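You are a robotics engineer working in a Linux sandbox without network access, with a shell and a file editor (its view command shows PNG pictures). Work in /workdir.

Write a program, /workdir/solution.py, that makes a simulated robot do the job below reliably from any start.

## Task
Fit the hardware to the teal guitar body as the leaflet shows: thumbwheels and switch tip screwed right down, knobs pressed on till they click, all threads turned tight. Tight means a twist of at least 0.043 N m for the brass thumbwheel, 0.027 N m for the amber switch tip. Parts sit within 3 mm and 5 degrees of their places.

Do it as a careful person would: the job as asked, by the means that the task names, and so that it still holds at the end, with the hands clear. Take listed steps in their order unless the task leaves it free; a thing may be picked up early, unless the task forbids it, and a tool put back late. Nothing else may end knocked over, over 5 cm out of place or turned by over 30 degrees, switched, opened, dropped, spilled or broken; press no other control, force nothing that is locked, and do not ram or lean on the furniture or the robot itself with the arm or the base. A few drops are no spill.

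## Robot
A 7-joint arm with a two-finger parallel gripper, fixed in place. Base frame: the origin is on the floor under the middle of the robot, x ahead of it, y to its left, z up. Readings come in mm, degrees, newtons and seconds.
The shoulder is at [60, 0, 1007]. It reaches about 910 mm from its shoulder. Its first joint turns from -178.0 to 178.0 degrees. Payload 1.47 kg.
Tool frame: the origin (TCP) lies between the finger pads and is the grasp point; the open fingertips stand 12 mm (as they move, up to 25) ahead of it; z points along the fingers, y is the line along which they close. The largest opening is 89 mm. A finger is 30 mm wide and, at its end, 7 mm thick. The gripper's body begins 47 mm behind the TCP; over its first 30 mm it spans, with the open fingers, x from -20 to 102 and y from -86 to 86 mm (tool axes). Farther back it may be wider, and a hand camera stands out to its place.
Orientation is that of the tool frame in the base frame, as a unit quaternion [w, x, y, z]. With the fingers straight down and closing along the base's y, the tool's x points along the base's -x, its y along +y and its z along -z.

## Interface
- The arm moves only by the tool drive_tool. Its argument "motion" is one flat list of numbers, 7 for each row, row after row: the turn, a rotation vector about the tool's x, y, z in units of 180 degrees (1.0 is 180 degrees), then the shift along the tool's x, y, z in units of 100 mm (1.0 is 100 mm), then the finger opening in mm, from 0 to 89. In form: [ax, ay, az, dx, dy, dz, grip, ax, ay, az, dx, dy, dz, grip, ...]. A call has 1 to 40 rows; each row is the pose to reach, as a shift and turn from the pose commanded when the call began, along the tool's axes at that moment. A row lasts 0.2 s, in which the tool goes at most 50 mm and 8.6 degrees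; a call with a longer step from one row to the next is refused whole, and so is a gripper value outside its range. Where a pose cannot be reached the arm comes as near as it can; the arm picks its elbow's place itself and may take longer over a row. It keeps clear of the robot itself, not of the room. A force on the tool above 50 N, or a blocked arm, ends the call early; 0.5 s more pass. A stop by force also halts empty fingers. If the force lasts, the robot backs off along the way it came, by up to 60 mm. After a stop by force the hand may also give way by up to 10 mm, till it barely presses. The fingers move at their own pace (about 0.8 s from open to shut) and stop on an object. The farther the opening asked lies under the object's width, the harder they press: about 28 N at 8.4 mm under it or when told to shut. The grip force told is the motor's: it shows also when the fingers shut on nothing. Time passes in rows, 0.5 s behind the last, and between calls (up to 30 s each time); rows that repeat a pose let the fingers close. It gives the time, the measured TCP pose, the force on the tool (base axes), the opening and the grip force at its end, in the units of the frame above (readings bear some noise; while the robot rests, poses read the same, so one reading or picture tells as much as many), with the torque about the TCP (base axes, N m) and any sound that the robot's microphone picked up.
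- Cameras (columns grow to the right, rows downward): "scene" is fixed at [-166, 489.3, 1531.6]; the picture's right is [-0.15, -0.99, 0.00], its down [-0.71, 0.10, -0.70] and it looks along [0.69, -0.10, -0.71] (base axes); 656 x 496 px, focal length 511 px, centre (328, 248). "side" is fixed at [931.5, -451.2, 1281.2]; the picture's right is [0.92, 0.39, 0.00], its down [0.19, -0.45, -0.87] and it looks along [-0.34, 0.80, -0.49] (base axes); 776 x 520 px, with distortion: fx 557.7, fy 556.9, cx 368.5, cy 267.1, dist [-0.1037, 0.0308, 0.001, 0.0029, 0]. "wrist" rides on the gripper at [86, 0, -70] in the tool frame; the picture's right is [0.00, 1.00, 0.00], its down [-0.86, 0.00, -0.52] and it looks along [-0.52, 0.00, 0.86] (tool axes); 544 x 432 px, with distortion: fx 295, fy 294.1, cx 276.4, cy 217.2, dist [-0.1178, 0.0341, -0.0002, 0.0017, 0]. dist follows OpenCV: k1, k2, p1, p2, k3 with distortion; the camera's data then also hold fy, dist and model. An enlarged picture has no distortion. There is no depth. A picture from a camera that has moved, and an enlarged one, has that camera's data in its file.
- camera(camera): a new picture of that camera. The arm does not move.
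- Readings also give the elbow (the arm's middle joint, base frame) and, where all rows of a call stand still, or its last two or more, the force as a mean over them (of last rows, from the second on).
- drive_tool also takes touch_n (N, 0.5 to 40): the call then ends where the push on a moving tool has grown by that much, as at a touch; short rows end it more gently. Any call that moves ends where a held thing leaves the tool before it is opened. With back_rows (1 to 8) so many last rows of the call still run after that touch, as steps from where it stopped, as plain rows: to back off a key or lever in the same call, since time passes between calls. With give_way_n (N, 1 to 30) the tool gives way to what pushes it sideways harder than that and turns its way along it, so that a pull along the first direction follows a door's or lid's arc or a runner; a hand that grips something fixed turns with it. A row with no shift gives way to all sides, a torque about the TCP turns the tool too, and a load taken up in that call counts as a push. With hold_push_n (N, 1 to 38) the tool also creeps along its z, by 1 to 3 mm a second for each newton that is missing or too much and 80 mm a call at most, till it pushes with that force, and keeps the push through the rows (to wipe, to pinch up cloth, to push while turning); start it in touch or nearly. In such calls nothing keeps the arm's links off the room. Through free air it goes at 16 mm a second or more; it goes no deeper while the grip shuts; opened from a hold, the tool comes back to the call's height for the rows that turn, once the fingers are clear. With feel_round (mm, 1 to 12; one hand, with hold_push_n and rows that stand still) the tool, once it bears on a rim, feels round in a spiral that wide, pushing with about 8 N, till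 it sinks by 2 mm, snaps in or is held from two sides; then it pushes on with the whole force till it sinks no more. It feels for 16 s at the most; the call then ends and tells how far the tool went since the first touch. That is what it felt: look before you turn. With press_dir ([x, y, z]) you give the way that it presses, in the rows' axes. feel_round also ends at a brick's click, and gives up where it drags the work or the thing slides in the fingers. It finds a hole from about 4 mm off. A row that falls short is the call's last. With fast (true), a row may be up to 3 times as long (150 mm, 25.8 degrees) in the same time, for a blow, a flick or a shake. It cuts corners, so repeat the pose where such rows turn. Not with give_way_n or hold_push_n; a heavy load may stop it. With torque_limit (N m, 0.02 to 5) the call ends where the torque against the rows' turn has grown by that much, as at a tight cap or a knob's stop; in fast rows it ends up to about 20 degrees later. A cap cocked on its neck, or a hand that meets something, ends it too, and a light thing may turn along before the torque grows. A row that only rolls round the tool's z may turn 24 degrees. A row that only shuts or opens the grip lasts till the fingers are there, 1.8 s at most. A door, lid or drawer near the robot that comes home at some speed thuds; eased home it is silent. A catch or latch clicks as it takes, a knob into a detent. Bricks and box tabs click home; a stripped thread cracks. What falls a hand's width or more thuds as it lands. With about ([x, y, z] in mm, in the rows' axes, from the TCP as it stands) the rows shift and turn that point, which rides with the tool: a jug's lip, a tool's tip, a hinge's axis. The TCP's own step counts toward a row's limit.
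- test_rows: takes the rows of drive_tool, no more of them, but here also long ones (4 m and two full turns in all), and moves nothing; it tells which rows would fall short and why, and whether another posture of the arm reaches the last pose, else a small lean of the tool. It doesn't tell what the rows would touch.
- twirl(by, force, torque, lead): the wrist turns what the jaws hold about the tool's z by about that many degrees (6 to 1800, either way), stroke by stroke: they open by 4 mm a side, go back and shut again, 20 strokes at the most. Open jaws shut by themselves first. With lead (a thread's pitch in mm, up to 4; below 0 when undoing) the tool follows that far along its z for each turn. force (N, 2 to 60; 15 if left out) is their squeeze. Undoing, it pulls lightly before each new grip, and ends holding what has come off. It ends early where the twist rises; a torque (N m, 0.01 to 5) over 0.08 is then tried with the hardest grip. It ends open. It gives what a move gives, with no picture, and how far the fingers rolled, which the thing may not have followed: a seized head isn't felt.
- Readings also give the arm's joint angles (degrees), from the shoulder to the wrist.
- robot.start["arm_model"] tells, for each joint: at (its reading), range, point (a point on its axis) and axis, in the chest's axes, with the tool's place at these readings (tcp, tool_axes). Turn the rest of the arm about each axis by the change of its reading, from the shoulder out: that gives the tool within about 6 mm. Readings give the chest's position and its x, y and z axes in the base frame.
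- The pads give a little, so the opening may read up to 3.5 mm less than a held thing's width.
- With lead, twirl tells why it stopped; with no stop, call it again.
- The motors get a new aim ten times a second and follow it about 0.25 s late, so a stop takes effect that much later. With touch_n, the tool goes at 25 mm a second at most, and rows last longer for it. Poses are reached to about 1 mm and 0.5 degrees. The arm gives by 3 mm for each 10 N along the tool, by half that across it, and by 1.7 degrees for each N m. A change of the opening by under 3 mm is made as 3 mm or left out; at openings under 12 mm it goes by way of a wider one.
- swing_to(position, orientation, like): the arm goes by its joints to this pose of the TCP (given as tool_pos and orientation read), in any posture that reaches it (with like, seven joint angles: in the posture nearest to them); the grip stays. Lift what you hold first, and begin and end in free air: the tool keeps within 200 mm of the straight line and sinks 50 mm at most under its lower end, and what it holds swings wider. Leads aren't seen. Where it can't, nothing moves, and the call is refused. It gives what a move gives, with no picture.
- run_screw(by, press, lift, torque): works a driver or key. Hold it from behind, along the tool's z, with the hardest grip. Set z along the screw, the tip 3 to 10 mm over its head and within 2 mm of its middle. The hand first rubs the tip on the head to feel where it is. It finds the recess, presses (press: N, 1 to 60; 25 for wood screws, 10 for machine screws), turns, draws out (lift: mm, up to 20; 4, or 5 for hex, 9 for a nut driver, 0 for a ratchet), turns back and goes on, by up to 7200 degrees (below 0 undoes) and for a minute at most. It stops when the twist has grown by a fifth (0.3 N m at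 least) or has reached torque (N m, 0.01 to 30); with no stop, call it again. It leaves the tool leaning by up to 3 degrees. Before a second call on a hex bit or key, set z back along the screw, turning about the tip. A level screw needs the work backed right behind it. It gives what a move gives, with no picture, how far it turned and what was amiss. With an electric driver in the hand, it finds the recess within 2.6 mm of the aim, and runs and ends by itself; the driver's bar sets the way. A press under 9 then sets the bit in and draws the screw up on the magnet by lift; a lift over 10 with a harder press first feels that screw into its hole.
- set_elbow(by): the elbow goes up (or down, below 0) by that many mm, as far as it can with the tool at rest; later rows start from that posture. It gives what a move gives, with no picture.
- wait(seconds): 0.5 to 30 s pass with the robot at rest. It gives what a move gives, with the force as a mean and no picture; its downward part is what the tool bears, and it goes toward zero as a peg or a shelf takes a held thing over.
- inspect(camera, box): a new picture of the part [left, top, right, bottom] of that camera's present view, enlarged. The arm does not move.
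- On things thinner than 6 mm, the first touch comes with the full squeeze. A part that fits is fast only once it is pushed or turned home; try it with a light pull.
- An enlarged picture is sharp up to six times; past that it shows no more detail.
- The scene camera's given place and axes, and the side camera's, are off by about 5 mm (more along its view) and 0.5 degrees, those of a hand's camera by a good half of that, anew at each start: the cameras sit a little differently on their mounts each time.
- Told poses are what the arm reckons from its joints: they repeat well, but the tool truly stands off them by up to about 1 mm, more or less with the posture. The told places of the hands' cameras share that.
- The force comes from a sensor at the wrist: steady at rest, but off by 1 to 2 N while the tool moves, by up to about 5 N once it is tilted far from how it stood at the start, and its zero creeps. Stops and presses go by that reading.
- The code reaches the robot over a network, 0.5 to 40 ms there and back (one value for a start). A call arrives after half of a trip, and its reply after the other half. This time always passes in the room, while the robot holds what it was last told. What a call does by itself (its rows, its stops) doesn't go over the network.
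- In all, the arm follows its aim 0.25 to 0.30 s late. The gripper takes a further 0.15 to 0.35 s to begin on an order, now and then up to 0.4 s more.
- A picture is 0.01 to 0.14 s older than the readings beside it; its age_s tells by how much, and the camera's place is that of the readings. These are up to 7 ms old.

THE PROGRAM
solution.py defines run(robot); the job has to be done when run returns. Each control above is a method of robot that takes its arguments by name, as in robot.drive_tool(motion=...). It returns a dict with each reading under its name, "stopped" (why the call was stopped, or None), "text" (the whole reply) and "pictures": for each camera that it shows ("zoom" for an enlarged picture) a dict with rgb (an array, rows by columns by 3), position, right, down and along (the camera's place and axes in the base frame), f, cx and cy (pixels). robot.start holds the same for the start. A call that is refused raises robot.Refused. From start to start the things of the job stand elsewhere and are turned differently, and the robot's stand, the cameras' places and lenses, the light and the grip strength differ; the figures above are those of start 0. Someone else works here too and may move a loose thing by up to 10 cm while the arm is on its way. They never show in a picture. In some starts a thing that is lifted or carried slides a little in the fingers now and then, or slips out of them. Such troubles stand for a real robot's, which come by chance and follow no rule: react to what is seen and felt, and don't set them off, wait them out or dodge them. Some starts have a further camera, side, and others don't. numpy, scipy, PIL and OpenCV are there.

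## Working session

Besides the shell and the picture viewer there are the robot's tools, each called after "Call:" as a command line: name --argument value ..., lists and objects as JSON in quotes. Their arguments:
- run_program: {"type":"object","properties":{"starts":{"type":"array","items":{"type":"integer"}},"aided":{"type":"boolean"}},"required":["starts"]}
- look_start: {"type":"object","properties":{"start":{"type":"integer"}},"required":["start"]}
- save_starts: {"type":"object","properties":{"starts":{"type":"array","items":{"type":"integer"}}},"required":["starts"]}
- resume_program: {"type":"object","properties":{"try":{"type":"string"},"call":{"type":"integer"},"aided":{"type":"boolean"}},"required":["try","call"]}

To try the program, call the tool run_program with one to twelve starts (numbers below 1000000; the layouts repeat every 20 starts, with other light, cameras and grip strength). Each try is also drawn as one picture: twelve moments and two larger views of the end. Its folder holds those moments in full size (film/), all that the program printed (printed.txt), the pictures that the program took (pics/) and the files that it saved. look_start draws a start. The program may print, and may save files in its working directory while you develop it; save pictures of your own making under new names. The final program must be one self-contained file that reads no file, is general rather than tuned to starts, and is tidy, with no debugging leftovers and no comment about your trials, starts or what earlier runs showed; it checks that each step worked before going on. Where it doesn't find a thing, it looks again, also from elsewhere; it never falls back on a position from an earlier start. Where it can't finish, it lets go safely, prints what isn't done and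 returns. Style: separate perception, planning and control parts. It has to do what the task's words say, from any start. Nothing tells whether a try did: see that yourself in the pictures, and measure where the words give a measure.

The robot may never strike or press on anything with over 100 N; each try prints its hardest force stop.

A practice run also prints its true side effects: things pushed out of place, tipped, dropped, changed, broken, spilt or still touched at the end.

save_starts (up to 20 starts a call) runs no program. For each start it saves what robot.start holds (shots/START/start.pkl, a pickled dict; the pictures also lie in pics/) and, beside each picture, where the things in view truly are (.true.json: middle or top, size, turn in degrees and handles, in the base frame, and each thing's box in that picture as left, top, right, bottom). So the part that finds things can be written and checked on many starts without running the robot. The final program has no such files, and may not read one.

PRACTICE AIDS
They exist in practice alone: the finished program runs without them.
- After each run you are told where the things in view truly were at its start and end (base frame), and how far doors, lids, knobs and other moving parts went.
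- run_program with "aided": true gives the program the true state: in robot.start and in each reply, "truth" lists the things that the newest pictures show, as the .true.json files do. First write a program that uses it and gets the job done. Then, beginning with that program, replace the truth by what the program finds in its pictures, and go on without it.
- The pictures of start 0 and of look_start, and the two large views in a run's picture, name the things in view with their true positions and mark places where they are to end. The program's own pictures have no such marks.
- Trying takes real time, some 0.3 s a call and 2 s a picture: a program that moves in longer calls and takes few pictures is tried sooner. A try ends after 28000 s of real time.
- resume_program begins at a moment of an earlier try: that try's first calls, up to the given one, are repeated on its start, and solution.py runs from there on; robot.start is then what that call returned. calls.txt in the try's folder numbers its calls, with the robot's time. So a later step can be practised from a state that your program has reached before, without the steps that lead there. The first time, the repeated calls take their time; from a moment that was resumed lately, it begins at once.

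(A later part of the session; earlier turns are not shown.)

```bash
cd /workdir && sed -n 308,362p src/b_perception.py && cat src/c_planning.py
```

```text
        cuts = [np.linspace(0, size, tiles + 1).astype(int) for size in self.grid.shape[:2]]
        for row, column in itertools.product(range(tiles), repeat=2):
            rows, columns = slice(*cuts[0][row:row + 2]), slice(*cuts[1][column:column + 2])
            middle = self.grid[rows, columns].mean((0, 1)) if tiles > 1 else self.view.eye
            eye = self.view.eye - middle * (1, 1, 0)
            for merit, pose in zip(merits, poses):
                merit[rows, columns] = self.merit(shape, pose, rows, columns, eye)
        found = []
        for row, column in peaks(merits.max(0) * allowed - 0.3, count, gap / self.cell):
            pose = poses[merits[:, row, column].argmax()]
            middle = apply(pose, shape.middle)
            found.append(shift(*on_level(self.view.eye, self.grid[row, column], middle[2]) - middle) @ pose)
        return found


def find_guitar(view, level):
    """The best fit of the guitar's outline and cavities to an overview."""
    poses = [shift(z=level) @ turn(z=yaw) for yaw in range(0, 360, 2)]
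    fits = [fit_shape(GUITAR_TOP, pose, [view], (8, 8, 15, 0.1, 0.1, 3), reaches=(8, 5, 3, 2))
            for pose in EdgeMap(view, level, 4.0).scan(GUITAR_TOP, poses, 3, 20)]
    best = max(fits, key=lambda fit: fit.score, default=None)
    return best and Fit(upright(best.pose), best.score, best.seen)


def find_board(views, level):
    """The pose of the board that the views show, or None."""
    poses = [shift(z=level) @ turn(z=yaw) for yaw in range(0, 180, 2)]
    guesses = [guess for view in views
               for guess in EdgeMap(view, level + BOARD_HEIGHT, 3.0).scan(BOARD, poses, 2, 20)]
    fits = [fit_shape(BOARD, guess, views, (5, 5, 1, 0.1, 0.1, 2), reaches=(5, 3, 2, 1))
            for guess in guesses]
    best = max((refit_each(BOARD, fit, views) for fit in fits), key=lambda fit: fit.score, default=None)
    log('board', best and best.score) #dev
    if not best or best.score < 0.5:
        return None
    return upright(best.pose, level)


def has_colour(colour, rgb):
    """Glare turns gold white, so all that is not black passes for gold."""
    grey = rgb.min(-1) > 0.46 * rgb.max(-1)
    black = grey & (rgb.max(-1) < 165)
    return {'grey': grey, 'black': black, 'gold': ~black,
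            'amber': rgb[..., 2] < 0.36 * rgb[..., 0]}[colour]


def shows_colour(kind, pose, views):
    """Whether the part has its colour in the view where it glares least."""
    points = apply(pose, kind.shape.core)
    shown = [(view, points[view.shows(points)]) for view in views]
    colours = [np.median(view.sample(view.project(seen)[None])[0], axis=0)
               for view, seen in shown if len(seen) > len(points) / 3]
    if kind.colour == 'grey':
        return any(has_colour('grey', rgb) for rgb in colours)
    return bool(colours) and has_colour(kind.colour, min(colours, key=np.sum))


# =============================================================================
# Planning
# =============================================================================

def tool_pose(position, yaw, pitch=0.0):
    """Fingers down, the camera's side toward yaw, and the fingers leaning that way by pitch."""
    return shift(*position) @ turn(z=yaw) @ turn(x=180) @ turn(y=pitch)


def aimed_pose(mount, point, distance, yaw, pitch):
    """The tool's pose at which a camera on this mount has the point in the middle of its picture."""
    pose = tool_pose((0, 0, 0), yaw, pitch)
    return shift(*point - apply(pose @ mount, (0, 0, distance))) @ pose


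def camera_side(pose):
    return heading(pose[:3, 1]) + 90


def between(start, end, share):
    """The pose on the straight way from start to end."""
    pose = start @ turn(*share * pose_step(inverse(start) @ end)[3:])
    pose[:3, 3] = start[:3, 3] + share * (end - start)[:3, 3]
    return pose


class Kinematics:
    """The arm's joints, from the model that the robot tells."""

    def __init__(self, start):
        model = start['arm_model']
        chest = shift(*start['chest position'])
        chest[:3, :3] = np.array(start['chest axes']).T
        self.zero = np.array(model['at'])
        self.low, self.high = np.array(model['range']).T
        self.points = apply(chest, model['point'])
        self.axes = unit(np.array(model['axis']) @ chest[:3, :3].T)
        self.tool = chest @ shift(*model['tcp'])
        self.tool[:3, :3] = Rotation.from_matrix(
            chest[:3, :3] @ np.array(model['tool_axes']).T).as_matrix()
        self.shoulder = self.points[0]
        self.postures = {}

    def forward(self, joints):
        """The tool's pose, and a point and the direction of each joint's axis."""
        turns = Rotation.from_rotvec(self.axes * (joints - self.zero)[:, None], degrees=True)
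        pose, points, axes = np.eye(4), [], []
        for point, axis, matrix in zip(self.points, self.axes, turns.as_matrix()):
            points.append(apply(pose, point))
            axes.append(pose[:3, :3] @ axis)
            link = shift(*(point - matrix @ point))
            link[:3, :3] = matrix
            pose = pose @ link
        return pose @ self.tool, np.array(points), np.array(axes)

    def bearing(self, position):
        return heading(np.asarray(position) - self.shoulder)

    def roll(self, pose):
        """About the last joint's angle: zero where the camera is on the hand's outer side."""
        return wrap(self.bearing(pose[:3, 3]) - camera_side(pose))

    def drawn_in(self, pose, radius=450.0):
        """The pose, moved toward the robot till it is within the radius."""
        out = (pose[:3, 3] - self.shoulder) * (1, 1, 0)
        return shift(*unit(out) * min(0, radius - np.linalg.norm(out))) @ pose

    def arc(self, start, end, stride=40.0):
        """Rows that lead round the robot, and never roll the wrist toward its stop."""
        polar, leans = [], []
        for pose in (start, end):
            x, y, z = pose[:3, 3]
            radius = np.hypot(x - self.shoulder[0], y - self.shoulder[1])
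            polar.append(np.array([radius, self.bearing(pose[:3, 3]), z, self.roll(pose)]))
            leans.append(inverse(tool_pose(pose[:3, 3], camera_side(pose))) @ pose)
        change = polar[1] - polar[0]
        length = np.linalg.norm(change[:3] * (1, np.radians(max(polar[0][0], polar[1][0])), 1))
        angle = abs(change[1] - change[3]) + np.linalg.norm(pose_step(inverse(leans[0]) @ leans[1]))
        count, poses = int(max(length, 5 * angle) / stride) + 1, []
        for share in np.arange(1, count + 1) / count:
            radius, bearing, z, roll = polar[0] + share * change
            position = apply(shift(*self.shoulder[:2], z) @ turn(z=bearing), (radius, 0, 0))
            poses.append(tool_pose(position, bearing - roll) @ between(*leans, share))
        return poses

    def solve(self, target):
        """Joint angles, elbow up and well inside their ranges, or None."""
        joints = np.array([self.bearing(target[:3, 3]), 20, 0, 80, 0, 70, self.roll(target)])
        low, high = self.low + 8, self.high - 8
        low[3] = 32
        for _ in range(40):
            pose, points, axes = self.forward(joints)
            error = np.r_[(target - pose)[:3, 3] / 300,
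                          Rotation.from_matrix(target[:3, :3] @ pose[:3, :3].T).as_rotvec()]
            if np.linalg.norm(error) < 1e-3:
                return joints
            slopes = np.vstack([np.cross(axes, pose[:3, 3] - points).T / 300, axes.T])
            step = np.degrees(slopes.T @ np.linalg.solve(slopes @ slopes.T + 1e-3 * np.eye(6), error))
            joints = np.clip(joints + step * min(1, 20 / abs(step).max()), low, high)
        return None

    def strain(self, pose):
        """A cost that grows as the wrist nears its stops; infinite out of reach."""
        key = tuple(np.round(np.r_[pose[:3, 3] / 12, pose[:3, 1:3].ravel() * 12]))
        if key not in self.postures:
            self.postures[key] = self.solve(pose) if abs(self.roll(pose)) < 140 else None
        joints = self.postures[key]
        if joints is None or abs(joints[4]) > 75 or abs(joints[6]) > 145:
            return np.inf
        return 0.4 * (joints[6] / 140) ** 2 + 0.4 * (joints[4] / 75) ** 2


@dataclass
class Grasp:
    tool: np.ndarray    # the tool's pose in the part's frame
    width: float
    cost: float = 0.0


def pad_contact(tool, width, face):
    """The points of a face that the pad covers."""
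    x, _, z = apply(inverse(tool), face).T
    end = fingertip_reach(width) - 1.1
    return face[(abs(x) < 14) & (z < end) & (z > end - 28)]


def leaning_hand(pitch, width):
    """The hand closing along x at this pitch, and the corners of its fingertips."""
    tool = tool_pose((0, 0, 0), 90, pitch)
    return tool, apply(tool, box_corners((-15, 15), (0,), (fingertip_reach(width),)))


def standing_tools(kind, hold):
    """The hand at a standing part: leaning, deep or shallow, off the middle; each with its cost."""
    strip = box_corners((0,), np.arange(-60, 61, 2), hold.levels)
    floors = np.arange(-3, hold.heights[1] - 1, 0.5 if hold.heights[1] < 8 else 1.5)
    slides = np.arange(-12, 13, 3) if kind.round else np.arange(-2, 3) * hold.length / 8
    for pitch, floor in itertools.product((0, 15, -15, 30, -30, 42, -42, 55, -55), floors):
        tool, corners = leaning_hand(pitch, hold.width)
        tool = raised(tool, floor - corners[:, 2].min())
        covered = pad_contact(tool, hold.width, strip)
        for slide in slides if len(covered) else ():
            yield shift(y=slide - covered[:, 1].mean()) @ tool, abs(slide) / 25 + abs(pitch) / 60


def lying_tools(kind, hold):
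    """The hand at a round part on its side: a corner of the fingertips reaches nearly to the floor."""
    for side, pitch, gap, height in itertools.product(
            (1, -1), (30, 36, 42, 48, 55, 62, 70, 90), (0.6, 1.5, 3), np.arange(2, 15, 1.5)):
        tool, corners = leaning_hand(side * pitch, hold.width)
        _, y, z = corners.mean(0) if pitch == 90 else corners[(side * corners[:, 1]).argmax()]
        yield shift(0, side * (hold.width / 2 - gap) - y, height - z) @ tool, abs(height - 7) / 25


@lru_cache(maxsize=None)
def grasps(kind, lying):
    """The ways to close the fingers on a part, best first; more contact makes a better grasp."""
    found = []
    for hold in kind.holds:
        frame = turn(z=90 * hold.lengthwise) @ shift(x=hold.offset)
        face = box_corners((0,), np.arange(1 - hold.length / 2, hold.length / 2), hold.levels)
        for tool, cost in (lying_tools if lying else standing_tools)(kind, hold):
            contact = pad_contact(tool, hold.width, face)
            length, height = np.ptp(contact, axis=0)[1:] + 0.5 if len(contact) else (0, 0)
            if height > 0.4 and (kind.round or length > 5):
                cost += hold.cost + 4 / min(height, 12) + (0 if kind.round else 6 / length)
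                found.append(Grasp(frame @ tool, hold.width, cost))
    return sorted(found, key=lambda grasp: grasp.cost)


def way_up(tool):
    """The steepest direction in which the hand can move with its pads in their planes."""
    return unit(np.array([0, 0, 1]) - tool[:3, 1] * tool[2, 1])


def levelled(thing):
    """The part's pose if it did not lean sideways."""
    across, along = unit(thing.pose[:3, 0] * (1, 1, 0)), thing.pose[:3, 1]
    up = unit(np.cross(across, along))
    pose = shift(*thing.middle)
    pose[:3, :3] = np.c_[across, np.cross(up, across), up]
    return pose @ shift(*-thing.kind.shape.middle)


@dataclass
class Stance:
    """The hand round a part."""
    part: np.ndarray
    tool: np.ndarray
    opening: float
    clearance: float    # of the fingertips, over what lies under them
    cost: float


@dataclass
class Transfer:
    grasp: Grasp
    take: Stance
    put: Stance
    staged: bool = False    # the part is only laid down, to be taken again another way

    @property
    def cost(self):
        return self.grasp.cost + self.take.cost + self.put.cost


class Planner:
    """Finds poses of the hand that are in reach and clear of the relief."""
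    SLACK = 1.5     # a part may be let go this far over where it comes to rest
    STAGES = (-135, 95), (-60, 105), (110, -90), (120, 90)     # free spots on the guitar's top

    def __init__(self, kinematics, relief):
        self.kinematics, self.relief = kinematics, relief

    def stance(self, part, grasp):
        """The hand at the part with as much room as there is; reach is not checked."""
        tool = part @ grasp.tool
        slope = abs(tool[2, 1])
        if slope > 0.6 or tool[2, 2] > -0.4:
            return None
        closed = self.relief.clearance(apply(tool, hand_points(round(grasp.width))), 1)
        if closed < 0.2:
            return None
        way = [shift(*way_up(tool) * height) @ tool for height in ((0, 12, 24) if slope > 0.1 else (0,))]
        stances = []
        for spare, margin, cost in ((12, 3, 0.0), (8, 2, 0.3), (5, 1, 0.8)):
            opening = min(89, round(grasp.width + spare))
            room = min(closed, *(self.relief.clearance(apply(pose, hand_points(opening)), margin)
                                 for pose in way))
            if room >= 0.2:
                cost += 3 * max(0, -0.2 - tool[2, 0])    # the camera would see things edge-on
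                cost += 3 * slope + 0.5 * max(0, 1.5 - room) + 0.08 * max(0, 4.5 - room)
                stances.append(Stance(part, tool, opening, room, cost))
        return min(stances, key=lambda stance: stance.cost, default=None)

    def best_stance(self, parts, grasp, limit=np.inf):
        """The cheapest stance under the limit, for a part in any of these poses."""
        best = None
        for part in sorted(parts, key=lambda part: abs(self.kinematics.roll(part @ grasp.tool))):
            stance = self.stance(part, grasp)
            if stance and stance.cost < limit:
                stance.cost += self.kinematics.strain(raised(stance.tool, 60))
                if stance.cost < limit:
                    best, limit = stance, stance.cost
        return best

    def goals(self, kind, pose):
        return [raised(pose, self.SLACK) @ spin for spin in kind.spins]

    def putting(self, held, goal, near=None):
        """The stance for a part as it sits in the hand, turned as it is at near if that can be."""
        grasp = Grasp(inverse(held.pose), held.width)
        goals = self.goals(held.kind, goal)
        choices = [goals] if near is None else [[min(goals, key=lambda pose: turn_between(pose, near))], goals]
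        stances = (self.best_stance([raised(pose, extra) for pose in poses], grasp)
                   for poses in choices for extra in (0, 1.5, 3))
        return next(filter(None, stances), None)

    def transfer(self, kind, start, goal):
        """The best way to take a part at the start and to put it at the goal, or None."""
        starts, goals = [start @ spin for spin in kind.spins], self.goals(kind, goal)
        best, limit = None, 12.0
        for grasp in grasps(kind, kind.is_lying(start)):
            if grasp.cost >= limit:
                break
            take = self.best_stance(starts, grasp, limit - grasp.cost)
            put = take and self.best_stance(goals, grasp, limit - grasp.cost - take.cost)
            if put:
                best = Transfer(grasp, take, put)
                limit = best.cost - 0.1
        return best

    def stages(self, kind, start, guitar):
        """Poses on the guitar's top in which a part could be laid down on its way."""
        for spot in self.STAGES:
            place = guitar @ shift(*spot)
            poses = [place, place @ turn(z=90)]
            if kind.is_lying(start):
                yaw = self.kinematics.bearing(place[:3, 3]) - 90
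                poses = [shift(*place[:3, 3]) @ turn(z=yaw + off) @ shift(z=kind.shape.high[0]) @ turn(x=90)
                         for off in (0, -40, 40)]
            for pose in poses:
                if np.ptp(self.relief.under(apply(pose, kind.shape.shell), 6)) == 0:
                    yield pose

    def route(self, thing, seat, guitar):
        """The transfer to the seat or else to a stage from which there is one; None if neither."""
        direct = self.transfer(thing.kind, thing.pose, seat)
        if direct:
            return direct
        stages = (stage for stage in self.stages(thing.kind, thing.pose, guitar)
                  if self.transfer(thing.kind, stage, seat))
        for stage in itertools.islice(stages, 3):
            for start in (thing.pose, levelled(thing)):
                first = self.transfer(thing.kind, start, stage)
                if first:
                    first.staged = True
                    return first
        return None

    def viewpoint(self, mount, point, distance, yaw=None, slant=0):
        """A pose of the tool from which its camera has the point in the middle, or None.

        The camera's side is toward yaw if that can be. Each slant gives another direction of view.
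        """
        bearing = self.kinematics.bearing(point)
        yaws = [bearing + turned for turned in np.roll((0, 35, -35), -slant)]
        pitches = np.roll((31, 20, 40, 10, 50, 0), -slant)
        choices = [] if yaw is None or abs(wrap(yaw - bearing)) > 70 else [(yaw, 24), (yaw, 31)]
        for yaw, pitch in choices + list(itertools.product(yaws, pitches)):
            pose = aimed_pose(mount, point, distance, yaw, pitch)
            lift = max(0, 15 - self.relief.clearance(apply(pose, hand_points(89)), 8))
            if lift < 60 and self.kinematics.strain(raised(pose, lift)) < np.inf:
                return raised(pose, lift)
        return None

    def safe_height(self, start, end, points):
        """How high the tool has to travel for these points of its frame to clear everything."""
        return max(pose[2, 3] + 10 - self.relief.clearance(apply(pose, points), 6)
                   for pose in [start] + self.kinematics.arc(start, end, 10))

    def legs(self, start, end, points):
        """The poses to pass, each with the height at which to go there.

        Where something tall is in the way, the way leads past it on the robot's side.
        """
        ways = [[start, end], [start, *map(self.kinematics.drawn_in, (start, end)), end]]
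        ways = ([(b, self.safe_height(a, b, points)) for a, b in zip(way, way[1:])] for way in ways)
        direct = next(ways)
        return direct if direct[0][1] < max(start[2, 3], end[2, 3]) + 100 else next(ways)
```

```bash
cd /workdir && cat src/d_control.py
```

```text
# =============================================================================
# Control
# =============================================================================

class Setback(Exception):
    """Something went wrong that another attempt may mend."""


def reading_pose(reply):
    w, x, y, z = reply['orientation']
    pose = shift(*reply['tool_pos'])
    pose[:3, :3] = Rotation.from_quat([x, y, z, w]).as_matrix()
    return pose


def straight_rows(start, end, stride=40.0):
    length = np.linalg.norm((end - start)[:3, 3])
    count = int(max(length / stride, turn_between(start, end) / 8)) + 1
    return [between(start, end, (k + 1) / count) for k in range(count)]


class Arm:
    """Moves the tool by poses in the base frame and keeps the latest readings."""
    GIVE_ALONG, GIVE_ACROSS = 0.3, 0.15     # mm for each newton

    def __init__(self, robot):
        self.robot = robot
        self.kinematics = Kinematics(robot.start)
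        self.held = None
        self.clicks = 0
        self.read(robot.start)
        self.zero = self.wrench
        self.aim = self.pose
        self.grip = min(89.0, self.opening)

    def read(self, reply):
        self.pose = reading_pose(reply)
        self.joints = np.array(reply['joint angles'])
        self.wrench = np.r_[reply.get('mean force', reply['force']), reply['ft_torque']]
        self.opening = reply['gripper_width']
        self.squeeze = reply['finger_force']
        self.clicks += any(sound in str(reply.get('heard')) for sound in ('snap', 'click'))
        return reply

    @property
    def load(self):
        """The force and the torque on the tool since it was last tared."""
        return self.wrench - self.zero

    def wait(self):
        self.read(self.robot.wait(seconds=0.5))

    def tare(self):
        self.zero = self.wrench

    def follow(self, poses, **options):
        """Sends the poses as rows. Returns whether the tool went the whole way."""
        for first in range(0, len(poses), 40):
            steps = [pose_step(inverse(self.aim) @ pose) for pose in poses[first:first + 40]]
            motion = [float(n) for s in steps for n in (*s[3:] / 180, *s[:3] / 100, self.grip)]
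            reply = self.read(self.robot.drive_tool(motion=motion, **options))
            short = 'out of reach' in reply['text']
            self.aim = self.commanded(self.aim @ step_pose(steps[-1]), reply['text'], short, options)
            if self.held and (self.squeeze < 3 or 'left the tool' in reply['text']):
                self.held = None
                raise Setback('the part slipped out of the fingers')
            if reply['stopped'] or short:
                return False
        return True

    def commanded(self, target, text, short, options):
        """The pose that the robot aims at after a call toward the target."""
        miss = (self.pose - target)[:3, 3]
        if 'now the measured one' in text or 'feel_round' in options:
            return self.pose
        if "on the row's line" in text:
            way = unit((target - self.aim)[:3, 3])
            target = shift(*way * (miss @ way)) @ target
        elif 'hold_push_n' in options:
            target = raised(target, miss[2] - self.GIVE_ALONG * self.load[2])
        miss = np.linalg.norm((self.pose - target)[:3, 3]) - self.GIVE_ALONG * np.linalg.norm(self.wrench[:3])
        strayed = miss > 3 or turn_between(target, self.pose) > 2.5
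        return self.pose if strayed and not short else target

    def move(self, target, stride=40.0, rest=0, **options):
        """Goes straight to the target, by at most stride in a row."""
        return self.follow(straight_rows(self.aim, target, stride) + [target] * rest, **options)

    def travel(self, target, height):
        """Goes up to the height if it is lower, round the robot, and down to the target."""
        start, end = (raised(pose, max(0, height - pose[2, 3])) for pose in (self.aim, target))
        if not self.follow(straight_rows(self.aim, start, 25) + self.kinematics.arc(start, end)
                           + straight_rows(end, target, 25) + [target]):
            raise Setback('the arm did not get where it was sent')

    def swing(self, target):
        """Goes to the target by the joints, and arrives with the elbow up."""
        x, y, z, w = Rotation.from_matrix(target[:3, :3]).as_quat().tolist()
        self.read(self.robot.swing_to(position=target[:3, 3].tolist(), orientation=[w, x, y, z],
                                      like=self.kinematics.solve(target).tolist()))
        self.aim = self.pose

        self.grip = float(np.clip(opening, 0, 89))
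        self.follow([self.aim] * 3)

    def settle(self, target, tries=4):
        """Corrects the aim till the measured pose is at the target."""
        for _ in range(tries):
            miss = (target - self.pose)[:3, 3]
            if np.hypot(*miss[:2]) < 0.35 and abs(miss[2]) < 1.0:
                break
            self.move(between(self.aim, target @ inverse(self.pose) @ self.aim, 0.7), rest=2)

    def eased(self):
        """The aim, shifted so that the sideways load wanes."""
        return shift(*np.clip(self.GIVE_ACROSS * self.load[:2], -1, 1)) @ self.aim


class Hand:
    """What the fingers do: take, put on, let go, screw and press."""
    SQUEEZE = 6.0       # how far under a part's width the fingers are sent
    STAND_OFF = 50.0

    def __init__(self, arm):
        self.arm = arm
        self.clear = 89.0   # how far the fingers have room to open

    def stand_off(self, tool):
        return shift(*way_up(tool) * self.STAND_OFF) @ tool

    def reach(self, tool):
        """Goes down round a part. Returns whether nothing stopped the fingers well before."""
        arm = self.arm
        if not arm.move(tool, stride=4, rest=1, touch_n=4):
            if np.linalg.norm((arm.pose - tool)[:3, 3]) > 2.5:
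                return False
            arm.move(raised(arm.aim, 0.7), rest=1)
        return True

    def close(self, width, extra=0.0):
        arm = self.arm
        arm.set_grip(width - self.SQUEEZE - extra)
        if arm.squeeze < 8:
            arm.wait()
        if arm.squeeze < 8 or abs(arm.opening - width) > 4.5:
            raise Setback('the fingers did not close on the part as they should')

    def take(self, kind, stance, width):
        arm = self.arm
        self.close(width)
        arm.held = Held(kind, inverse(arm.pose) @ stance.part, width, stance)
        arm.move(shift(*way_up(arm.aim) * 14) @ arm.aim, stride=5)

    def let_go(self):
        arm = self.arm
        arm.held = None
        arm.set_grip(self.clear)
        arm.move(self.stand_off(arm.aim), stride=15, rest=1)

    def sink(self, level):
        """Lowers the tool toward the level while it gives way; returns the height that is left."""
        arm = self.arm
        for count in range(5):
            before = arm.pose[2, 3]
            arm.move(raised(arm.eased(), level - 2.5 - arm.aim[2, 3]), stride=2, touch_n=5)
            arm.wait()
            if arm.pose[2, 3] < level or count and before - arm.pose[2, 3] < 0.5:
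                break
        return arm.pose[2, 3] - level

    def put_on(self, tool, depth, slack):
        """Lowers the held part by the depth to this pose of the tool, feeling for the way if it catches.

        Returns whether it came within the slack.
        """
        arm = self.arm
        above = raised(tool, depth + 3)
        arm.move(above, stride=10, rest=2)
        arm.settle(above)
        arm.tare()
        left = self.sink(tool[2, 3])
        log('left', left) #dev
        for _ in range(2):
            if left > slack:
                arm.follow([arm.aim] * 3, hold_push_n=8, feel_round=4, press_dir=(-arm.aim[2, :3]).tolist())
                arm.move(raised(arm.aim, 1.5), rest=2)
                left = self.sink(tool[2, 3])
                log('left after feeling', left) #dev
        return left <= slack

    def stroke(self, start, joint, stride):
        """Rows that roll the tool from the start till its last joint stands at this angle."""
        angle = joint - self.arm.joints[6]
        return [start @ turn(z=turned) for turned in np.linspace(0, angle, int(abs(angle) / stride) + 2)]

    def screw(self, kind, grip_point):
        """Turns a part down its thread, stroke by stroke, till it is tight."""
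        arm, width = self.arm, kind.holds[0].width
        if not self.reach(tool_pose(grip_point, camera_side(arm.aim))):
            raise Setback(f'the fingers do not get round the {kind.name}')
        for _ in range(14):
            rows = self.stroke(tool_pose(grip_point, camera_side(arm.aim)), -115, 20)
            arm.follow(rows + rows[-1:] * 2)
            arm.tare()
            self.close(width)
            grip_point = grip_point + (arm.eased() - arm.aim)[:3, 3]
            if not arm.follow(self.stroke(arm.aim, 105, 15)[1:], hold_push_n=3, torque_limit=0.05):
                if self.tighten(kind, width):
                    return self.let_go()
            arm.set_grip(self.clear)
        raise Setback('the thread did not get tight')

    def tighten(self, kind, width):
        """Turns on in small steps with the hardest grip. Returns whether the twist is ample."""
        arm = self.arm
        self.close(width, extra=3)
        slack = 0
        while slack < 6 and arm.joints[6] < 160:
            arm.follow([arm.aim @ turn(z=4)] * 3)
            twist = arm.load[5]
            slack += twist < 0.035
            if twist > 2.5 * kind.twist:
                arm.wait()
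                if (twist + arm.load[5]) / 2 > 2.5 * kind.twist:
                    return True
        return False

    def press(self, tool):
        """Presses with the shut fingertips, which meet the part at this pose, till it clicks."""
        arm = self.arm
        clicks = arm.clicks
        arm.move(raised(tool, 4), stride=15, rest=2)
        arm.settle(raised(tool, 4))
        arm.tare()
        arm.move(raised(arm.aim, -9), stride=1, touch_n=2)
        for _ in range(20):
            if arm.clicks > clicks or arm.load[2] > 45:
                break
            arm.move(raised(arm.eased(), -1.0), rest=2)
        arm.move(self.stand_off(arm.aim), stride=10, rest=1)
        return arm.clicks > clicks


class Camera:
    """The hand's camera, with the error of its mount once that is known."""

    def __init__(self, arm):
        self.arm = arm
        self.wide = View(arm.robot.start['pictures']['wrist'])
        self.told_mount = inverse(arm.pose) @ self.wide.told
        self.error = np.eye(4)

    @property
    def mount(self):
        return self.told_mount @ self.error

    def look(self, points=None):
        """A picture that is enlarged as far as it still holds the points."""
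        size = self.wide.size
        low, high = np.zeros(2), size
        if points is not None:
            pixels = self.wide.pixels(apply(inverse(self.arm.pose @ self.mount), points))
            pixels = pixels.clip(0, size)
            half = size / 2 * np.clip((np.ptp(pixels, axis=0) / size).max(), 1 / 6, 1)
            middle = np.clip((pixels.min(0) + pixels.max(0)) / 2, half, size - half)
            low, high = middle - half, middle + half
        reply = self.arm.robot.inspect(camera='wrist', box=[int(n) for n in (*low, *high)])
        return View(reply['pictures']['zoom'], self.error,
                    [(fingers_shape(round(self.arm.opening)), self.arm.pose)])

    def look_at(self, shape, pose, margin):
        return self.look(apply(pose, shape.bounds(margin)))

    def look_past(self, points):
        """A picture in which what the hand holds counts as being in the way."""
        held = self.arm.held
        return self.look(points).behind([(held.kind.shape, self.arm.pose @ held.pose)] if held else [])

    def look_ahead(self):
        """A picture of the middle two thirds of the camera's field."""
        return self.look(apply(self.arm.pose @ self.mount, box_corners((-180, 180), (-150, 110), (280,))))

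    def calibrate(self):
        """Finds the error of the mount from pictures of the open fingers. Returns whether it could."""
        arm = self.arm
        views = [self.look(apply(arm.pose, box_corners((-18, 18), (side * 41, side * 58), (-15, 18))))
                 for side in (-1, 1)]
        for view in views:
            view.blockers = []
        fit = fit_shape(fingertips_shape(arm.opening), arm.pose, views, [1e-3] * 6, search=8,
                        mount_doubt=(3, 3, 3, 0.25, 0.25, 0.25))
        log('fingers', pose_step(inverse(views[0].told) @ views[0].pose), fit.score) #dev
        if fit.score > 0.3:
            self.error = inverse(views[0].told) @ views[0].pose
        return fit.score > 0.3
```

```bash
cd /workdir && cat src/e_job.py && cat dev/harness.py dev/mk.sh
```

```text
# =============================================================================
# The job
# =============================================================================

class Job:
    ATTEMPTS = 10
    HOVER = 32.0    # how high over the guitar's top a part is held to be looked at
    BOARD_SPOTS = ((345, -55), (345, 55)), ((-315, 55), (-315, -55))
    SEARCH_SPOTS = ((-110, -40), (90, 0), *BOARD_SPOTS[0], *BOARD_SPOTS[1], (-480, 0), (500, 0),
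                    (-330, 220), (-330, -200), (350, 220), (350, -200), (50, -200), (50, 190))

    def __init__(self, robot):
        self.robot = robot
        self.arm = Arm(robot)
        self.kinematics = self.arm.kinematics
        self.hand = Hand(self.arm)
        self.camera = Camera(self.arm)
        self.bench = None
        self.done = set()
        self.bumps = []     # where the fingers met something on their way to the present part
        self.slant = 0      # changes after each setback, so that things are seen from elsewhere

    # ---- moving and looking

    def planner(self, without=None):
        """A planner for the bench as it is, but for the part that is to be taken."""
        bench = self.bench
        relief = bench.relief([thing for thing in bench.loose if thing is not without])
        if without:
            relief.add(bench.rack_of(without) + self.bumps)
        return Planner(self.kinematics, relief)

    def go(self, target):
        arm = self.arm
        points = [hand_points(round(arm.opening)), hand_points(round(arm.grip))]
        points += [arm.held.points] if arm.held else []
        for pose, height in self.planner().legs(arm.aim, target, np.vstack(points)):
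            arm.travel(pose, height)

    def face(self, point, distance, yaw=None):
        """Brings the open hand's camera over the point. Returns whether the arm can."""
        pose = self.planner().viewpoint(self.camera.mount, point, distance, yaw, self.slant)
        if pose is not None:
            self.arm.grip = 89.0
            self.go(pose)
        return pose is not None

    # ---- finding the guitar and the parts

    def guitar_spots(self):
        """Where the fixed cameras show something teal, and then all round the robot."""
        level = USUAL_TABLE + BODY_HEIGHT
        for name in [name for name in ('scene', 'side') if name in self.robot.start['pictures']]:
            picture = self.robot.camera(camera=name)['pictures'][name]
            yield from (pose[:3, 3] for pose in teal_bodies([View(picture)], level))
        for bearing in (0, 35, -35, 70, -70):
            yield apply(turn(z=bearing), (500, 0, level))

    def locate_guitar(self):
        """The guitar's pose, from an overview and then from close by."""
        arm = self.arm
        for spot in self.guitar_spots():
            pose = aimed_pose(self.camera.mount, spot, 380, self.kinematics.bearing(spot), 28)
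            if self.kinematics.strain(pose) == np.inf:
                continue
            arm.move(raised(arm.aim, max(0, spot[2] + 200 - arm.aim[2, 3])))
            arm.swing(pose)
            arm.wait()
            rough = find_guitar(self.camera.look(), spot[2])
            log('overview', rough and (pose_step(rough.pose), rough.score)) #dev
            if rough and rough.score > 0.5:
                fit = self.measure_guitar(rough.pose)
                if fit.score > 0.45:
                    return fit.pose
        raise Setback('the guitar is not to be seen')

    def measure_guitar(self, guess):
        arm, camera = self.arm, self.camera
        arm.travel(tool_pose(apply(guess, (-60, 10, 90)), heading(guess[:3, 1]), 10), 0)
        if not self.bench and not camera.calibrate():
            arm.move(arm.aim @ turn(z=20), rest=1)
            camera.calibrate()
        views = [camera.look_past(apply(guess, box_corners(*ranges, (0, 20))))
                 for ranges in (((-140, 110), (-115, 50)), ((-115, 25), (-50, 50)))]
        shape = self.bench.assembly() if self.bench else GUITAR
        fit = fit_shape(shape, guess, views, (5, 5, 8, 0.01, 0.01, 2), search=10)
        log('guitar', pose_step(fit.pose), fit.score) #dev
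        return fit

    def survey(self):
        """Finds the two boards and the parts on them."""
        bench, pairs = self.bench, []
        for spots in self.BOARD_SPOTS:
            views = [self.camera.look_ahead() for spot in spots if self.face(
                apply(bench.guitar, (*spot, -BODY_HEIGHT)), 280, heading(bench.guitar[:3, 1]))]
            board = find_board(views, bench.table)
            bench.boards += [] if board is None else [board]
            pairs += [views] if views else []
        for views in pairs:
            bench.update(views)
        log('survey', len(bench.boards), bench) #dev

    def look_round(self, point):
        if self.face(point, 260):
            self.bench.update([self.camera.look_ahead()])
            log('round', point, self.bench) #dev

    def examine(self, thing):
        """Looks at a part from close by. Returns it as measured, with the picture, or None."""
        bench, found, view = self.bench, None, None
        if self.face(thing.middle, 220):
            view = self.camera.look_at(thing.kind.shape, thing.pose, 10).behind(bench.blockers())
            found = bench.measure(thing.kind, thing.pose, [view], bench.relief())
        bench.loose.remove(thing)
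        log('examine', thing, found) #dev
        show('examine', [view] if view else [], found) #dev
        if found and found.score > 0.55:
            bench.loose = [other for other in bench.loose if not other.overlaps(found)]
        else:
            found = None
            bench.refuted.append(thing)
        if view:
            bench.update([self.camera.look_ahead()], keep=found)
        return found and (found, view)

    def find(self, kind):
        """A loose part of this kind that has just been seen from close by, with that picture."""
        bench = self.bench
        for spot in (*self.SEARCH_SPOTS, None):
            while bench.best(kind):
                sighting = self.examine(bench.best(kind))
                if sighting:
                    return sighting
            if spot:
                self.look_round(apply(bench.guitar, (*spot, -BODY_HEIGHT / 2)))
        bench.refuted.clear()
        raise Setback(f'no {kind.name} is to be seen')

    # ---- taking and putting

    def plan(self, thing, step):
        guitar = self.bench.guitar
        transfer = self.planner(thing).route(thing, guitar @ step.seat(step.kind.rest), guitar)
        if not transfer:
            self.bumps.clear()
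            raise Setback(f'the fingers cannot get at the {thing.kind.name}')
        log('plan', transfer) #dev
        return transfer

    def stand_over(self, stance):
        self.arm.grip = self.hand.clear = stance.opening
        self.go(self.hand.stand_off(stance.tool))

    def pick(self, step):
        """Takes a part for the step, and returns the transfer that is planned for it."""
        bench, kind = self.bench, step.kind
        seen, first_view = self.find(kind)
        self.stand_over(self.plan(seen, step).take)
        view = self.camera.look_at(kind.shape, seen.pose, 10).behind(bench.blockers())
        thing = bench.measure(kind, seen.pose, [first_view, view], bench.relief())
        log('measured', thing) #dev
        show('take', [first_view, view], thing) #dev
        if not thing or thing.score < 0.6 * seen.score:
            raise Setback(f'the {kind.name} is no longer where it was')
        bench.loose[bench.loose.index(seen)] = thing
        transfer = self.plan(thing, step)
        self.stand_over(transfer.take)
        if not self.hand.reach(transfer.take.tool):
            self.bumps += [apply(self.arm.pose, sole) for sole in fingertip_soles(self.arm.opening)]
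            raise Setback(f'the fingers met something beside the {kind.name}')
        bench.loose.remove(thing)
        self.hand.take(kind, transfer.take, transfer.grasp.width)
        bench.obstacles += bench.rack_of(thing)
        self.bumps.clear()
        return transfer

    def lay_down(self, stance):
        arm = self.arm
        self.go(raised(stance.tool, 12))
        self.hand.clear = stance.opening
        arm.wait()
        arm.tare()
        self.hand.sink(stance.tool[2, 3] - 8)
        self.bench.add(arm.held.thing(arm.pose))
        self.hand.let_go()

    def put_aside(self):
        """Lays the held part on a free spot of the guitar's top."""
        planner, held = self.planner(), self.arm.held
        part = self.arm.pose @ held.pose
        stances = (planner.putting(held, raised(stage, height)) for height in (0, 6, 12)
                   for stage in planner.stages(held.kind, part, self.bench.guitar))
        self.lay_down(next(filter(None, stances), held.origin))

    def hover(self, stance):
        """Holds the part over its place, a little aside so that the camera sees both."""
        tool = raised(stance.tool, self.bench.guitar[2, 3] + self.HOVER - stance.part[2, 3])
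        aside = apply(turn(z=camera_side(tool)), (-12 - 20 * max(0, tool[2, 0]), 0, 0))
        tool = shift(*aside) @ tool
        points = np.vstack([hand_points(round(self.arm.opening)), self.arm.held.points])
        self.go(raised(tool, max(0, 5 - self.planner().relief.clearance(apply(tool, points), 4))))

    def measure_grip(self):
        arm, held = self.arm, self.arm.held
        view = self.camera.look_at(held.kind.shape, arm.pose @ held.pose, 7)
        fit = fit_held(held, arm.pose, view)
        show('held', [view], Thing(held.kind, fit.pose)) #dev
        if fit.score < 0.35:
            raise Setback(f'the {held.kind.name} does not sit in the fingers as it should')
        held.pose = inverse(arm.pose) @ fit.pose

    def put(self, step, stance):
        """Carries the held part to its place, puts it on and lets go."""
        arm, bench, kind = self.arm, self.bench, step.kind
        for _ in range(4):
            self.hover(stance)
            self.measure_grip()
            view = self.camera.look_past(apply(bench.guitar @ step.seat(kind.rest), kind.shape.bounds(20)))
            lost = not bench.track_guitar(view)
            if lost:
                bench.guitar = self.locate_guitar()
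            seat = bench.guitar @ step.seat(kind.rest) if lost else bench.measure_seat(step, view)
            planned, stance = stance, self.planner().putting(arm.held, seat, stance.part)
            if not stance:
                break
            if lost or turn_between(planned.tool, stance.tool) > 20:
                continue
            self.hand.clear = stance.opening
            tool = raised(stance.tool, seat[2, 3] - stance.part[2, 3])
            if self.hand.put_on(tool, kind.entry - kind.rest, stance.part[2, 3] - seat[2, 3] + 1.0):
                return self.hand.let_go()
        raise Setback(f'the {kind.name} did not go onto its place')

    def look_at_place(self, step, height):
        view = self.camera.look_at(step.kind.shape, self.bench.guitar @ step.seat(height), 22)
        return self.bench.measure_mounted(step, height, view)

    def is_seated(self, step, height, facing=True):
        """Whether the step's part is in its place; in doubt it is looked at from elsewhere."""
        bench = self.bench
        place = bench.guitar @ step.seat(height)
        thing = self.look_at_place(step, height) if facing else None
        if not (thing and bench.sits(step, thing, height)):
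            thing = self.face(place[:3, 3], 170) and self.look_at_place(step, height)
        if thing and bench.sits(step, thing, height):
            bench.fitted[step] = bench.snug(step, thing)
            return True
        bench.fitted.pop(step, None)
        if thing:
            bench.add(thing)
        return False

    def fasten(self, step):
        arm, bench, kind = self.arm, self.bench, step.kind
        bearing = self.kinematics.bearing(apply(bench.guitar, (*step.place, 0)))
        if kind.twist:
            width = kind.holds[0].width
            fingertips = kind.home + min(3, kind.shape.high[2] - 5.5)
            point = apply(bench.guitar, (*step.place, fingertips + fingertip_reach(width)))
            arm.grip = self.hand.clear = width + 10
            self.go(tool_pose(point + (0, 0, 25), bearing + 110))
            self.hand.screw(kind, point)
        if kind.clicks and arm.clicks == self.clicks:
            top = kind.rest + kind.shape.high[2] + fingertip_reach(0)
            tool = tool_pose(apply(bench.guitar, (*step.place, top)), bearing)
            arm.grip = self.hand.clear = 0.0
            self.go(raised(tool, 15))
            if not self.hand.press(tool):
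                raise Setback(f'the {kind.name} did not click')
        if (kind.twist or kind.clicks) and not self.is_seated(step, kind.home, facing=bool(kind.twist)):
            raise Setback(f'the {kind.name} is not right down')

    # ---- the steps

    def recover(self, step):
        """Frees the hand, and looks where the part has got to."""
        arm, bench = self.arm, self.bench
        self.slant += 1
        if arm.held:
            return self.put_aside()
        point = np.r_[arm.pose[:2, 3], bench.guitar[2, 3] - BODY_HEIGHT / 2]
        self.hand.let_go()
        place = apply(bench.guitar, (*step.place, 0))
        if np.hypot(*(point - place)[:2]) > 60 or not self.is_seated(step, step.kind.rest, facing=False):
            self.look_round(point)

    def do(self, step):
        """Does a step of the leaflet, and tries again after each setback."""
        troubled, self.clicks = False, self.arm.clicks
        for _ in range(self.ATTEMPTS):
            log('=====', step.kind.name, step.place) #dev
            try:
                if troubled:
                    self.recover(step)
                    troubled = False
                if step not in self.bench.fitted:
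                    transfer = self.pick(step)
                    if transfer.staged:
                        self.lay_down(transfer.put)
                        continue
                    self.put(step, transfer.put)
                    if not self.is_seated(step, step.kind.rest):
                        raise Setback(f'the {step.kind.name} does not sit in its place')
                self.fasten(step)
                self.done.add(step)
                self.slant = 0
                return
            except (Setback, self.robot.Refused) as setback:
                print(f'Trying again: {setback}.')
                troubled = True
        raise Setback(f'the {step.kind.name} could not be fitted')

    def work(self):
        self.bench = Bench(self.locate_guitar())
        self.survey()
        for step in STEPS:
            self.do(step)

    def withdraw(self):
        """Lays down what the hand holds, and takes the hand clear of the work."""
        arm = self.arm
        if arm.held:
            self.put_aside()
        elif arm.squeeze > 3:
            self.hand.let_go()
        arm.move(raised(arm.aim, max(0, USUAL_TABLE + 220 - arm.aim[2, 3])), rest=1)


def run(robot):
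    job = Job(robot)
    for task in (job.work, job.withdraw):
        try:
            task()
        except (Setback, robot.Refused) as setback:
            print(f'Stopped: {setback}.')
    missing = [step.kind.name for step in STEPS if step not in job.done]
    print('Not done: ' + ', '.join(missing) + '.' if missing else 'All the hardware is fitted.')


# ---------------- development harness (not part of the final program)
import pickle, time, sys, os, traceback
np.set_printoptions(suppress=True,precision=2,linewidth=170)
SKIP=('mean force',"joints allow a turn about the tool's z of",'time','tool_pos','orientation','force','ft_torque','gripper_width','finger_force','joint angles','elbow','chest position','chest axes')
LOG=open('log.txt','w',buffering=1)
_print=print
def log(*a): _print(*a,file=LOG)
def print(*a): _print(*a); log('!!!',*a)
class Spy:
    def __init__(s,robot): s.r=robot; s.start=robot.start; s.Refused=robot.Refused; s.n=0; s.truth=robot.start.get('truth')
    def __getattr__(s,name):
        def call(**kw):
            s.n+=1
            r=getattr(s.r,name)(**kw)
            if r.get('truth'): s.truth=r['truth']
            if 'tool_pos' in r and name not in('inspect','camera'):
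                k={a:(b if a!='motion' else f'{len(b)//7}r g{b[-1]:.1f}') for a,b in kw.items() if a not in('position','orientation','like','press_dir','seconds')}
                extra=[l.split('; the commanded')[0].replace('the force on the tool changed by as much as was asked','touch') for l in r['text'].split('\n') if l.split(':')[0] not in SKIP]
                log(f"   [{s.n}] {name[:5]} {' '.join(f'{a}={round(b,2)}' if a!='motion' else b for a,b in k.items())} t{r['time']} p{r['tool_pos']} F{r['force']} T{r['ft_torque'][2]} w{r['gripper_width']}/{r['finger_force']} q{np.round(r['joint angles']).astype(int).tolist()}".replace(', ',','),extra or '')
            return r
        return call
def overlay(view,items):
    im=view.image[:,:,::-1].astype(np.uint8).copy()
    for shape,pose in items:
        m=visible_edges(shape,pose,view)
        if m is None: continue
        m=match_edges(m,0.5)
        ok=m.found&(abs(m.misfit(pose))<0.5+0.2*m.scale)
        for u,o in zip(view.project(apply(pose,m.points)),ok):
            cv2.circle(im,(int(u[0]*16),int(u[1]*16)),14,(255,0,255) if o else (255,255,0),-1,cv2.LINE_AA,4)
    return im
SPY=[None]; JOB=[None]
def show(tag,views,item):
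    items=[] if not item else [(item.kind.shape,item.pose)] if isinstance(item,Thing) else [item]
    for k,v in enumerate(views): cv2.imwrite(f'o{SPY[0].n:04d}_{tag}{k}.jpg',overlay(v,items),[1,90])
def _thing(t):
    G=JOB[0].bench.guitar; m=apply(inverse(G),t.middle); s=f"{t.kind.name.split()[-1][:5]}{t.kind.colour[0]*('pickup'==t.kind.name.split()[-1])}({m[0]:.1f},{m[1]:.1f},{m[2]:.1f} t{tilt(t.pose):.0f} s{t.score:.2f})"
    return s
Thing.__repr__=_thing
Bench.__repr__=lambda b:' '.join(map(repr,b.loose))
def _transfer(r):
    kin=JOB[0].kinematics; lo=apply(r.grasp.tool,box_corners((-15,15),(0,),(fingertip_reach(r.grasp.width),)))[:,2].min()
    return f"{'STAGED '*r.staged}w{r.grasp.width:.0f} f{lo:.1f} c{r.cost:.1f} o{r.take.opening}/{r.put.opening} p{np.degrees(np.arcsin(r.take.tool[2,0])):.0f}/{np.degrees(np.arcsin(r.put.tool[2,0])):.0f} r{kin.roll(r.take.tool):.0f}/{kin.roll(r.put.tool):.0f} at {r.take.tool[:3,3]}"
Transfer.__repr__=_transfer
_init=Job.__init__
def _job_init(self,robot): _init(self,robot); JOB[0]=self
Job.__init__=_job_init
_do=Job.do
def _job_do(self,step):
    b=self.bench
    pickle.dump(dict(n=SPY[0].n,G=b.guitar,boards=b.boards,obst=b.obstacles,loose=[(KINDS.index(t.kind),t.pose,t.score) for t in b.loose],fitted={STEPS.index(s):p for s,p in b.fitted.items()},error=self.camera.error,aim=self.arm.aim,grip=self.arm.grip),open(f'state{STEPS.index(step)}.pkl','wb'))
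    log('STATE',STEPS.index(step),'call',SPY[0].n,'cpu',round(time.process_time()))
    return _do(self,step)
Job.do=_job_do
_run=run
def run(robot):
    SPY[0]=Spy(robot)
    try: _run(SPY[0])
    except Exception: print(traceback.format_exc())
    log('cpu',round(time.process_time()))
def resume(robot,path,steps):
    r=SPY[0]=Spy(robot); d=pickle.load(open(path,'rb')); r.n=d['n']-1
    r.start=dict(r.start); r.start['pictures']=dict(r.start.get('pictures') or {},**r.camera(camera='wrist')['pictures'])
    r.start.setdefault('arm_model',pickle.load(open('/workdir/shots/0/start.pkl','rb'))['arm_model']); r.start['pictures'].setdefault('scene',None)
    j=Job(r); b=j.bench=Bench(d['G']); b.boards=d['boards']; b.obstacles=d['obst']; b.loose=[Thing(KINDS[k],p,s) for k,p,s in d['loose']]; b.fitted={STEPS[k]:p for k,p in d['fitted'].items()}
    j.camera.error=d['error']; j.arm.aim=d['aim']; j.arm.grip=d['grip']; j.done=set(b.fitted)
    try:
        for k in steps: j.do(STEPS[k])
    except Exception: print(traceback.format_exc())
    return j
#!/bin/bash
# usage: mk.sh dev files...   builds a development solution.py
cd /workdir; cat src/[a-z]_*.py dev/harness.py $(for f in "$@"; do echo dev/$f.py; done) > solution.py; python3 -m py_compile solution.py
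```

```bash
cd /workdir && dev/mk.sh && ls runs | tail -3
```

```text
017_start39
018_start4
019_start4
```

Call:
run_program --starts '[4]' --aided true

```text
start 4: the program ran to its end; ended at 708 s after 409 calls; force stops 0; side effects: none; picture: runs/020_start4/film.png
truly, at the start (base frame, mm): teal guitar body middle [421.0, -123.0, 773.0], turned -88.0 degrees; black bridge pickup middle [490.0, -410.0, 761.0], turned -90.0 degrees; cream pickup ring middle [370.0, -410.0, 752.0], turned -90.0 degrees; gold neck pickup middle [536.0, -487.0, 761.0], turned 63.0 degrees; cream pickup ring middle [311.0, -531.0, 750.0], turned -47.0 degrees; six-saddle bridge middle [478.0, 219.0, 755.0], turned 3.0 degrees; black tailpiece middle [524.0, 222.0, 754.0], turned 3.0 degrees; white control plate middle [332.0, 212.0, 757.0], turned -87.0 degrees; brass thumbwheel middle [432.0, 257.0, 757.0], turned -87.0 degrees; black dome knob middle [383.0, 269.0, 757.0], turned -87.0 degrees; brass thumbwheel middle [436.0, 177.0, 757.0], turned -87.0 degrees; black dome knob middle [386.0, 215.0, 757.0], turned -87.0 degrees; amber switch tip middle [389.0, 160.0, 757.0], turned -87.0 degrees; guitar hardware leaflet middle [794.0, -158.0, 873.0], turned -84.0 degrees; pickup board middle [430.0, -450.0, 744.0], turned -90.0 degrees
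truly, at the end (base frame, mm): teal guitar body middle [420.0, -124.0, 773.0], turned -88.0 degrees; black bridge pickup middle [420.0, -110.0, 783.0], turned -88.0 degrees; cream pickup ring middle [422.0, -195.0, 786.0], turned -88.0 degrees; gold neck pickup middle [422.0, -195.0, 783.0], turned 92.0 degrees; cream pickup ring middle [420.0, -110.0, 786.0], turned 92.0 degrees; six-saddle bridge middle [418.0, -57.0, 798.0], turned -88.0 degrees; black tailpiece middle [417.0, -8.0, 791.0], turned -88.0 degrees; white control plate middle [312.0, -33.0, 784.0], turned 92.0 degrees; brass thumbwheel middle [381.0, -59.0, 789.0], turned -124.0 degrees; black dome knob middle [310.0, 17.0, 795.0], turned -128.0 degrees; brass thumbwheel middle [455.0, -57.0, 789.0], turned -140.0 degrees; black dome knob middle [312.0, -33.0, 795.0], turned -128.0 degrees; amber switch tip middle [313.0, -83.0, 799.0], turned -130.0 degrees; hardware board middle [422.0, 216.0, 750.0], turned -87.0 degrees
All the hardware is fitted.
```

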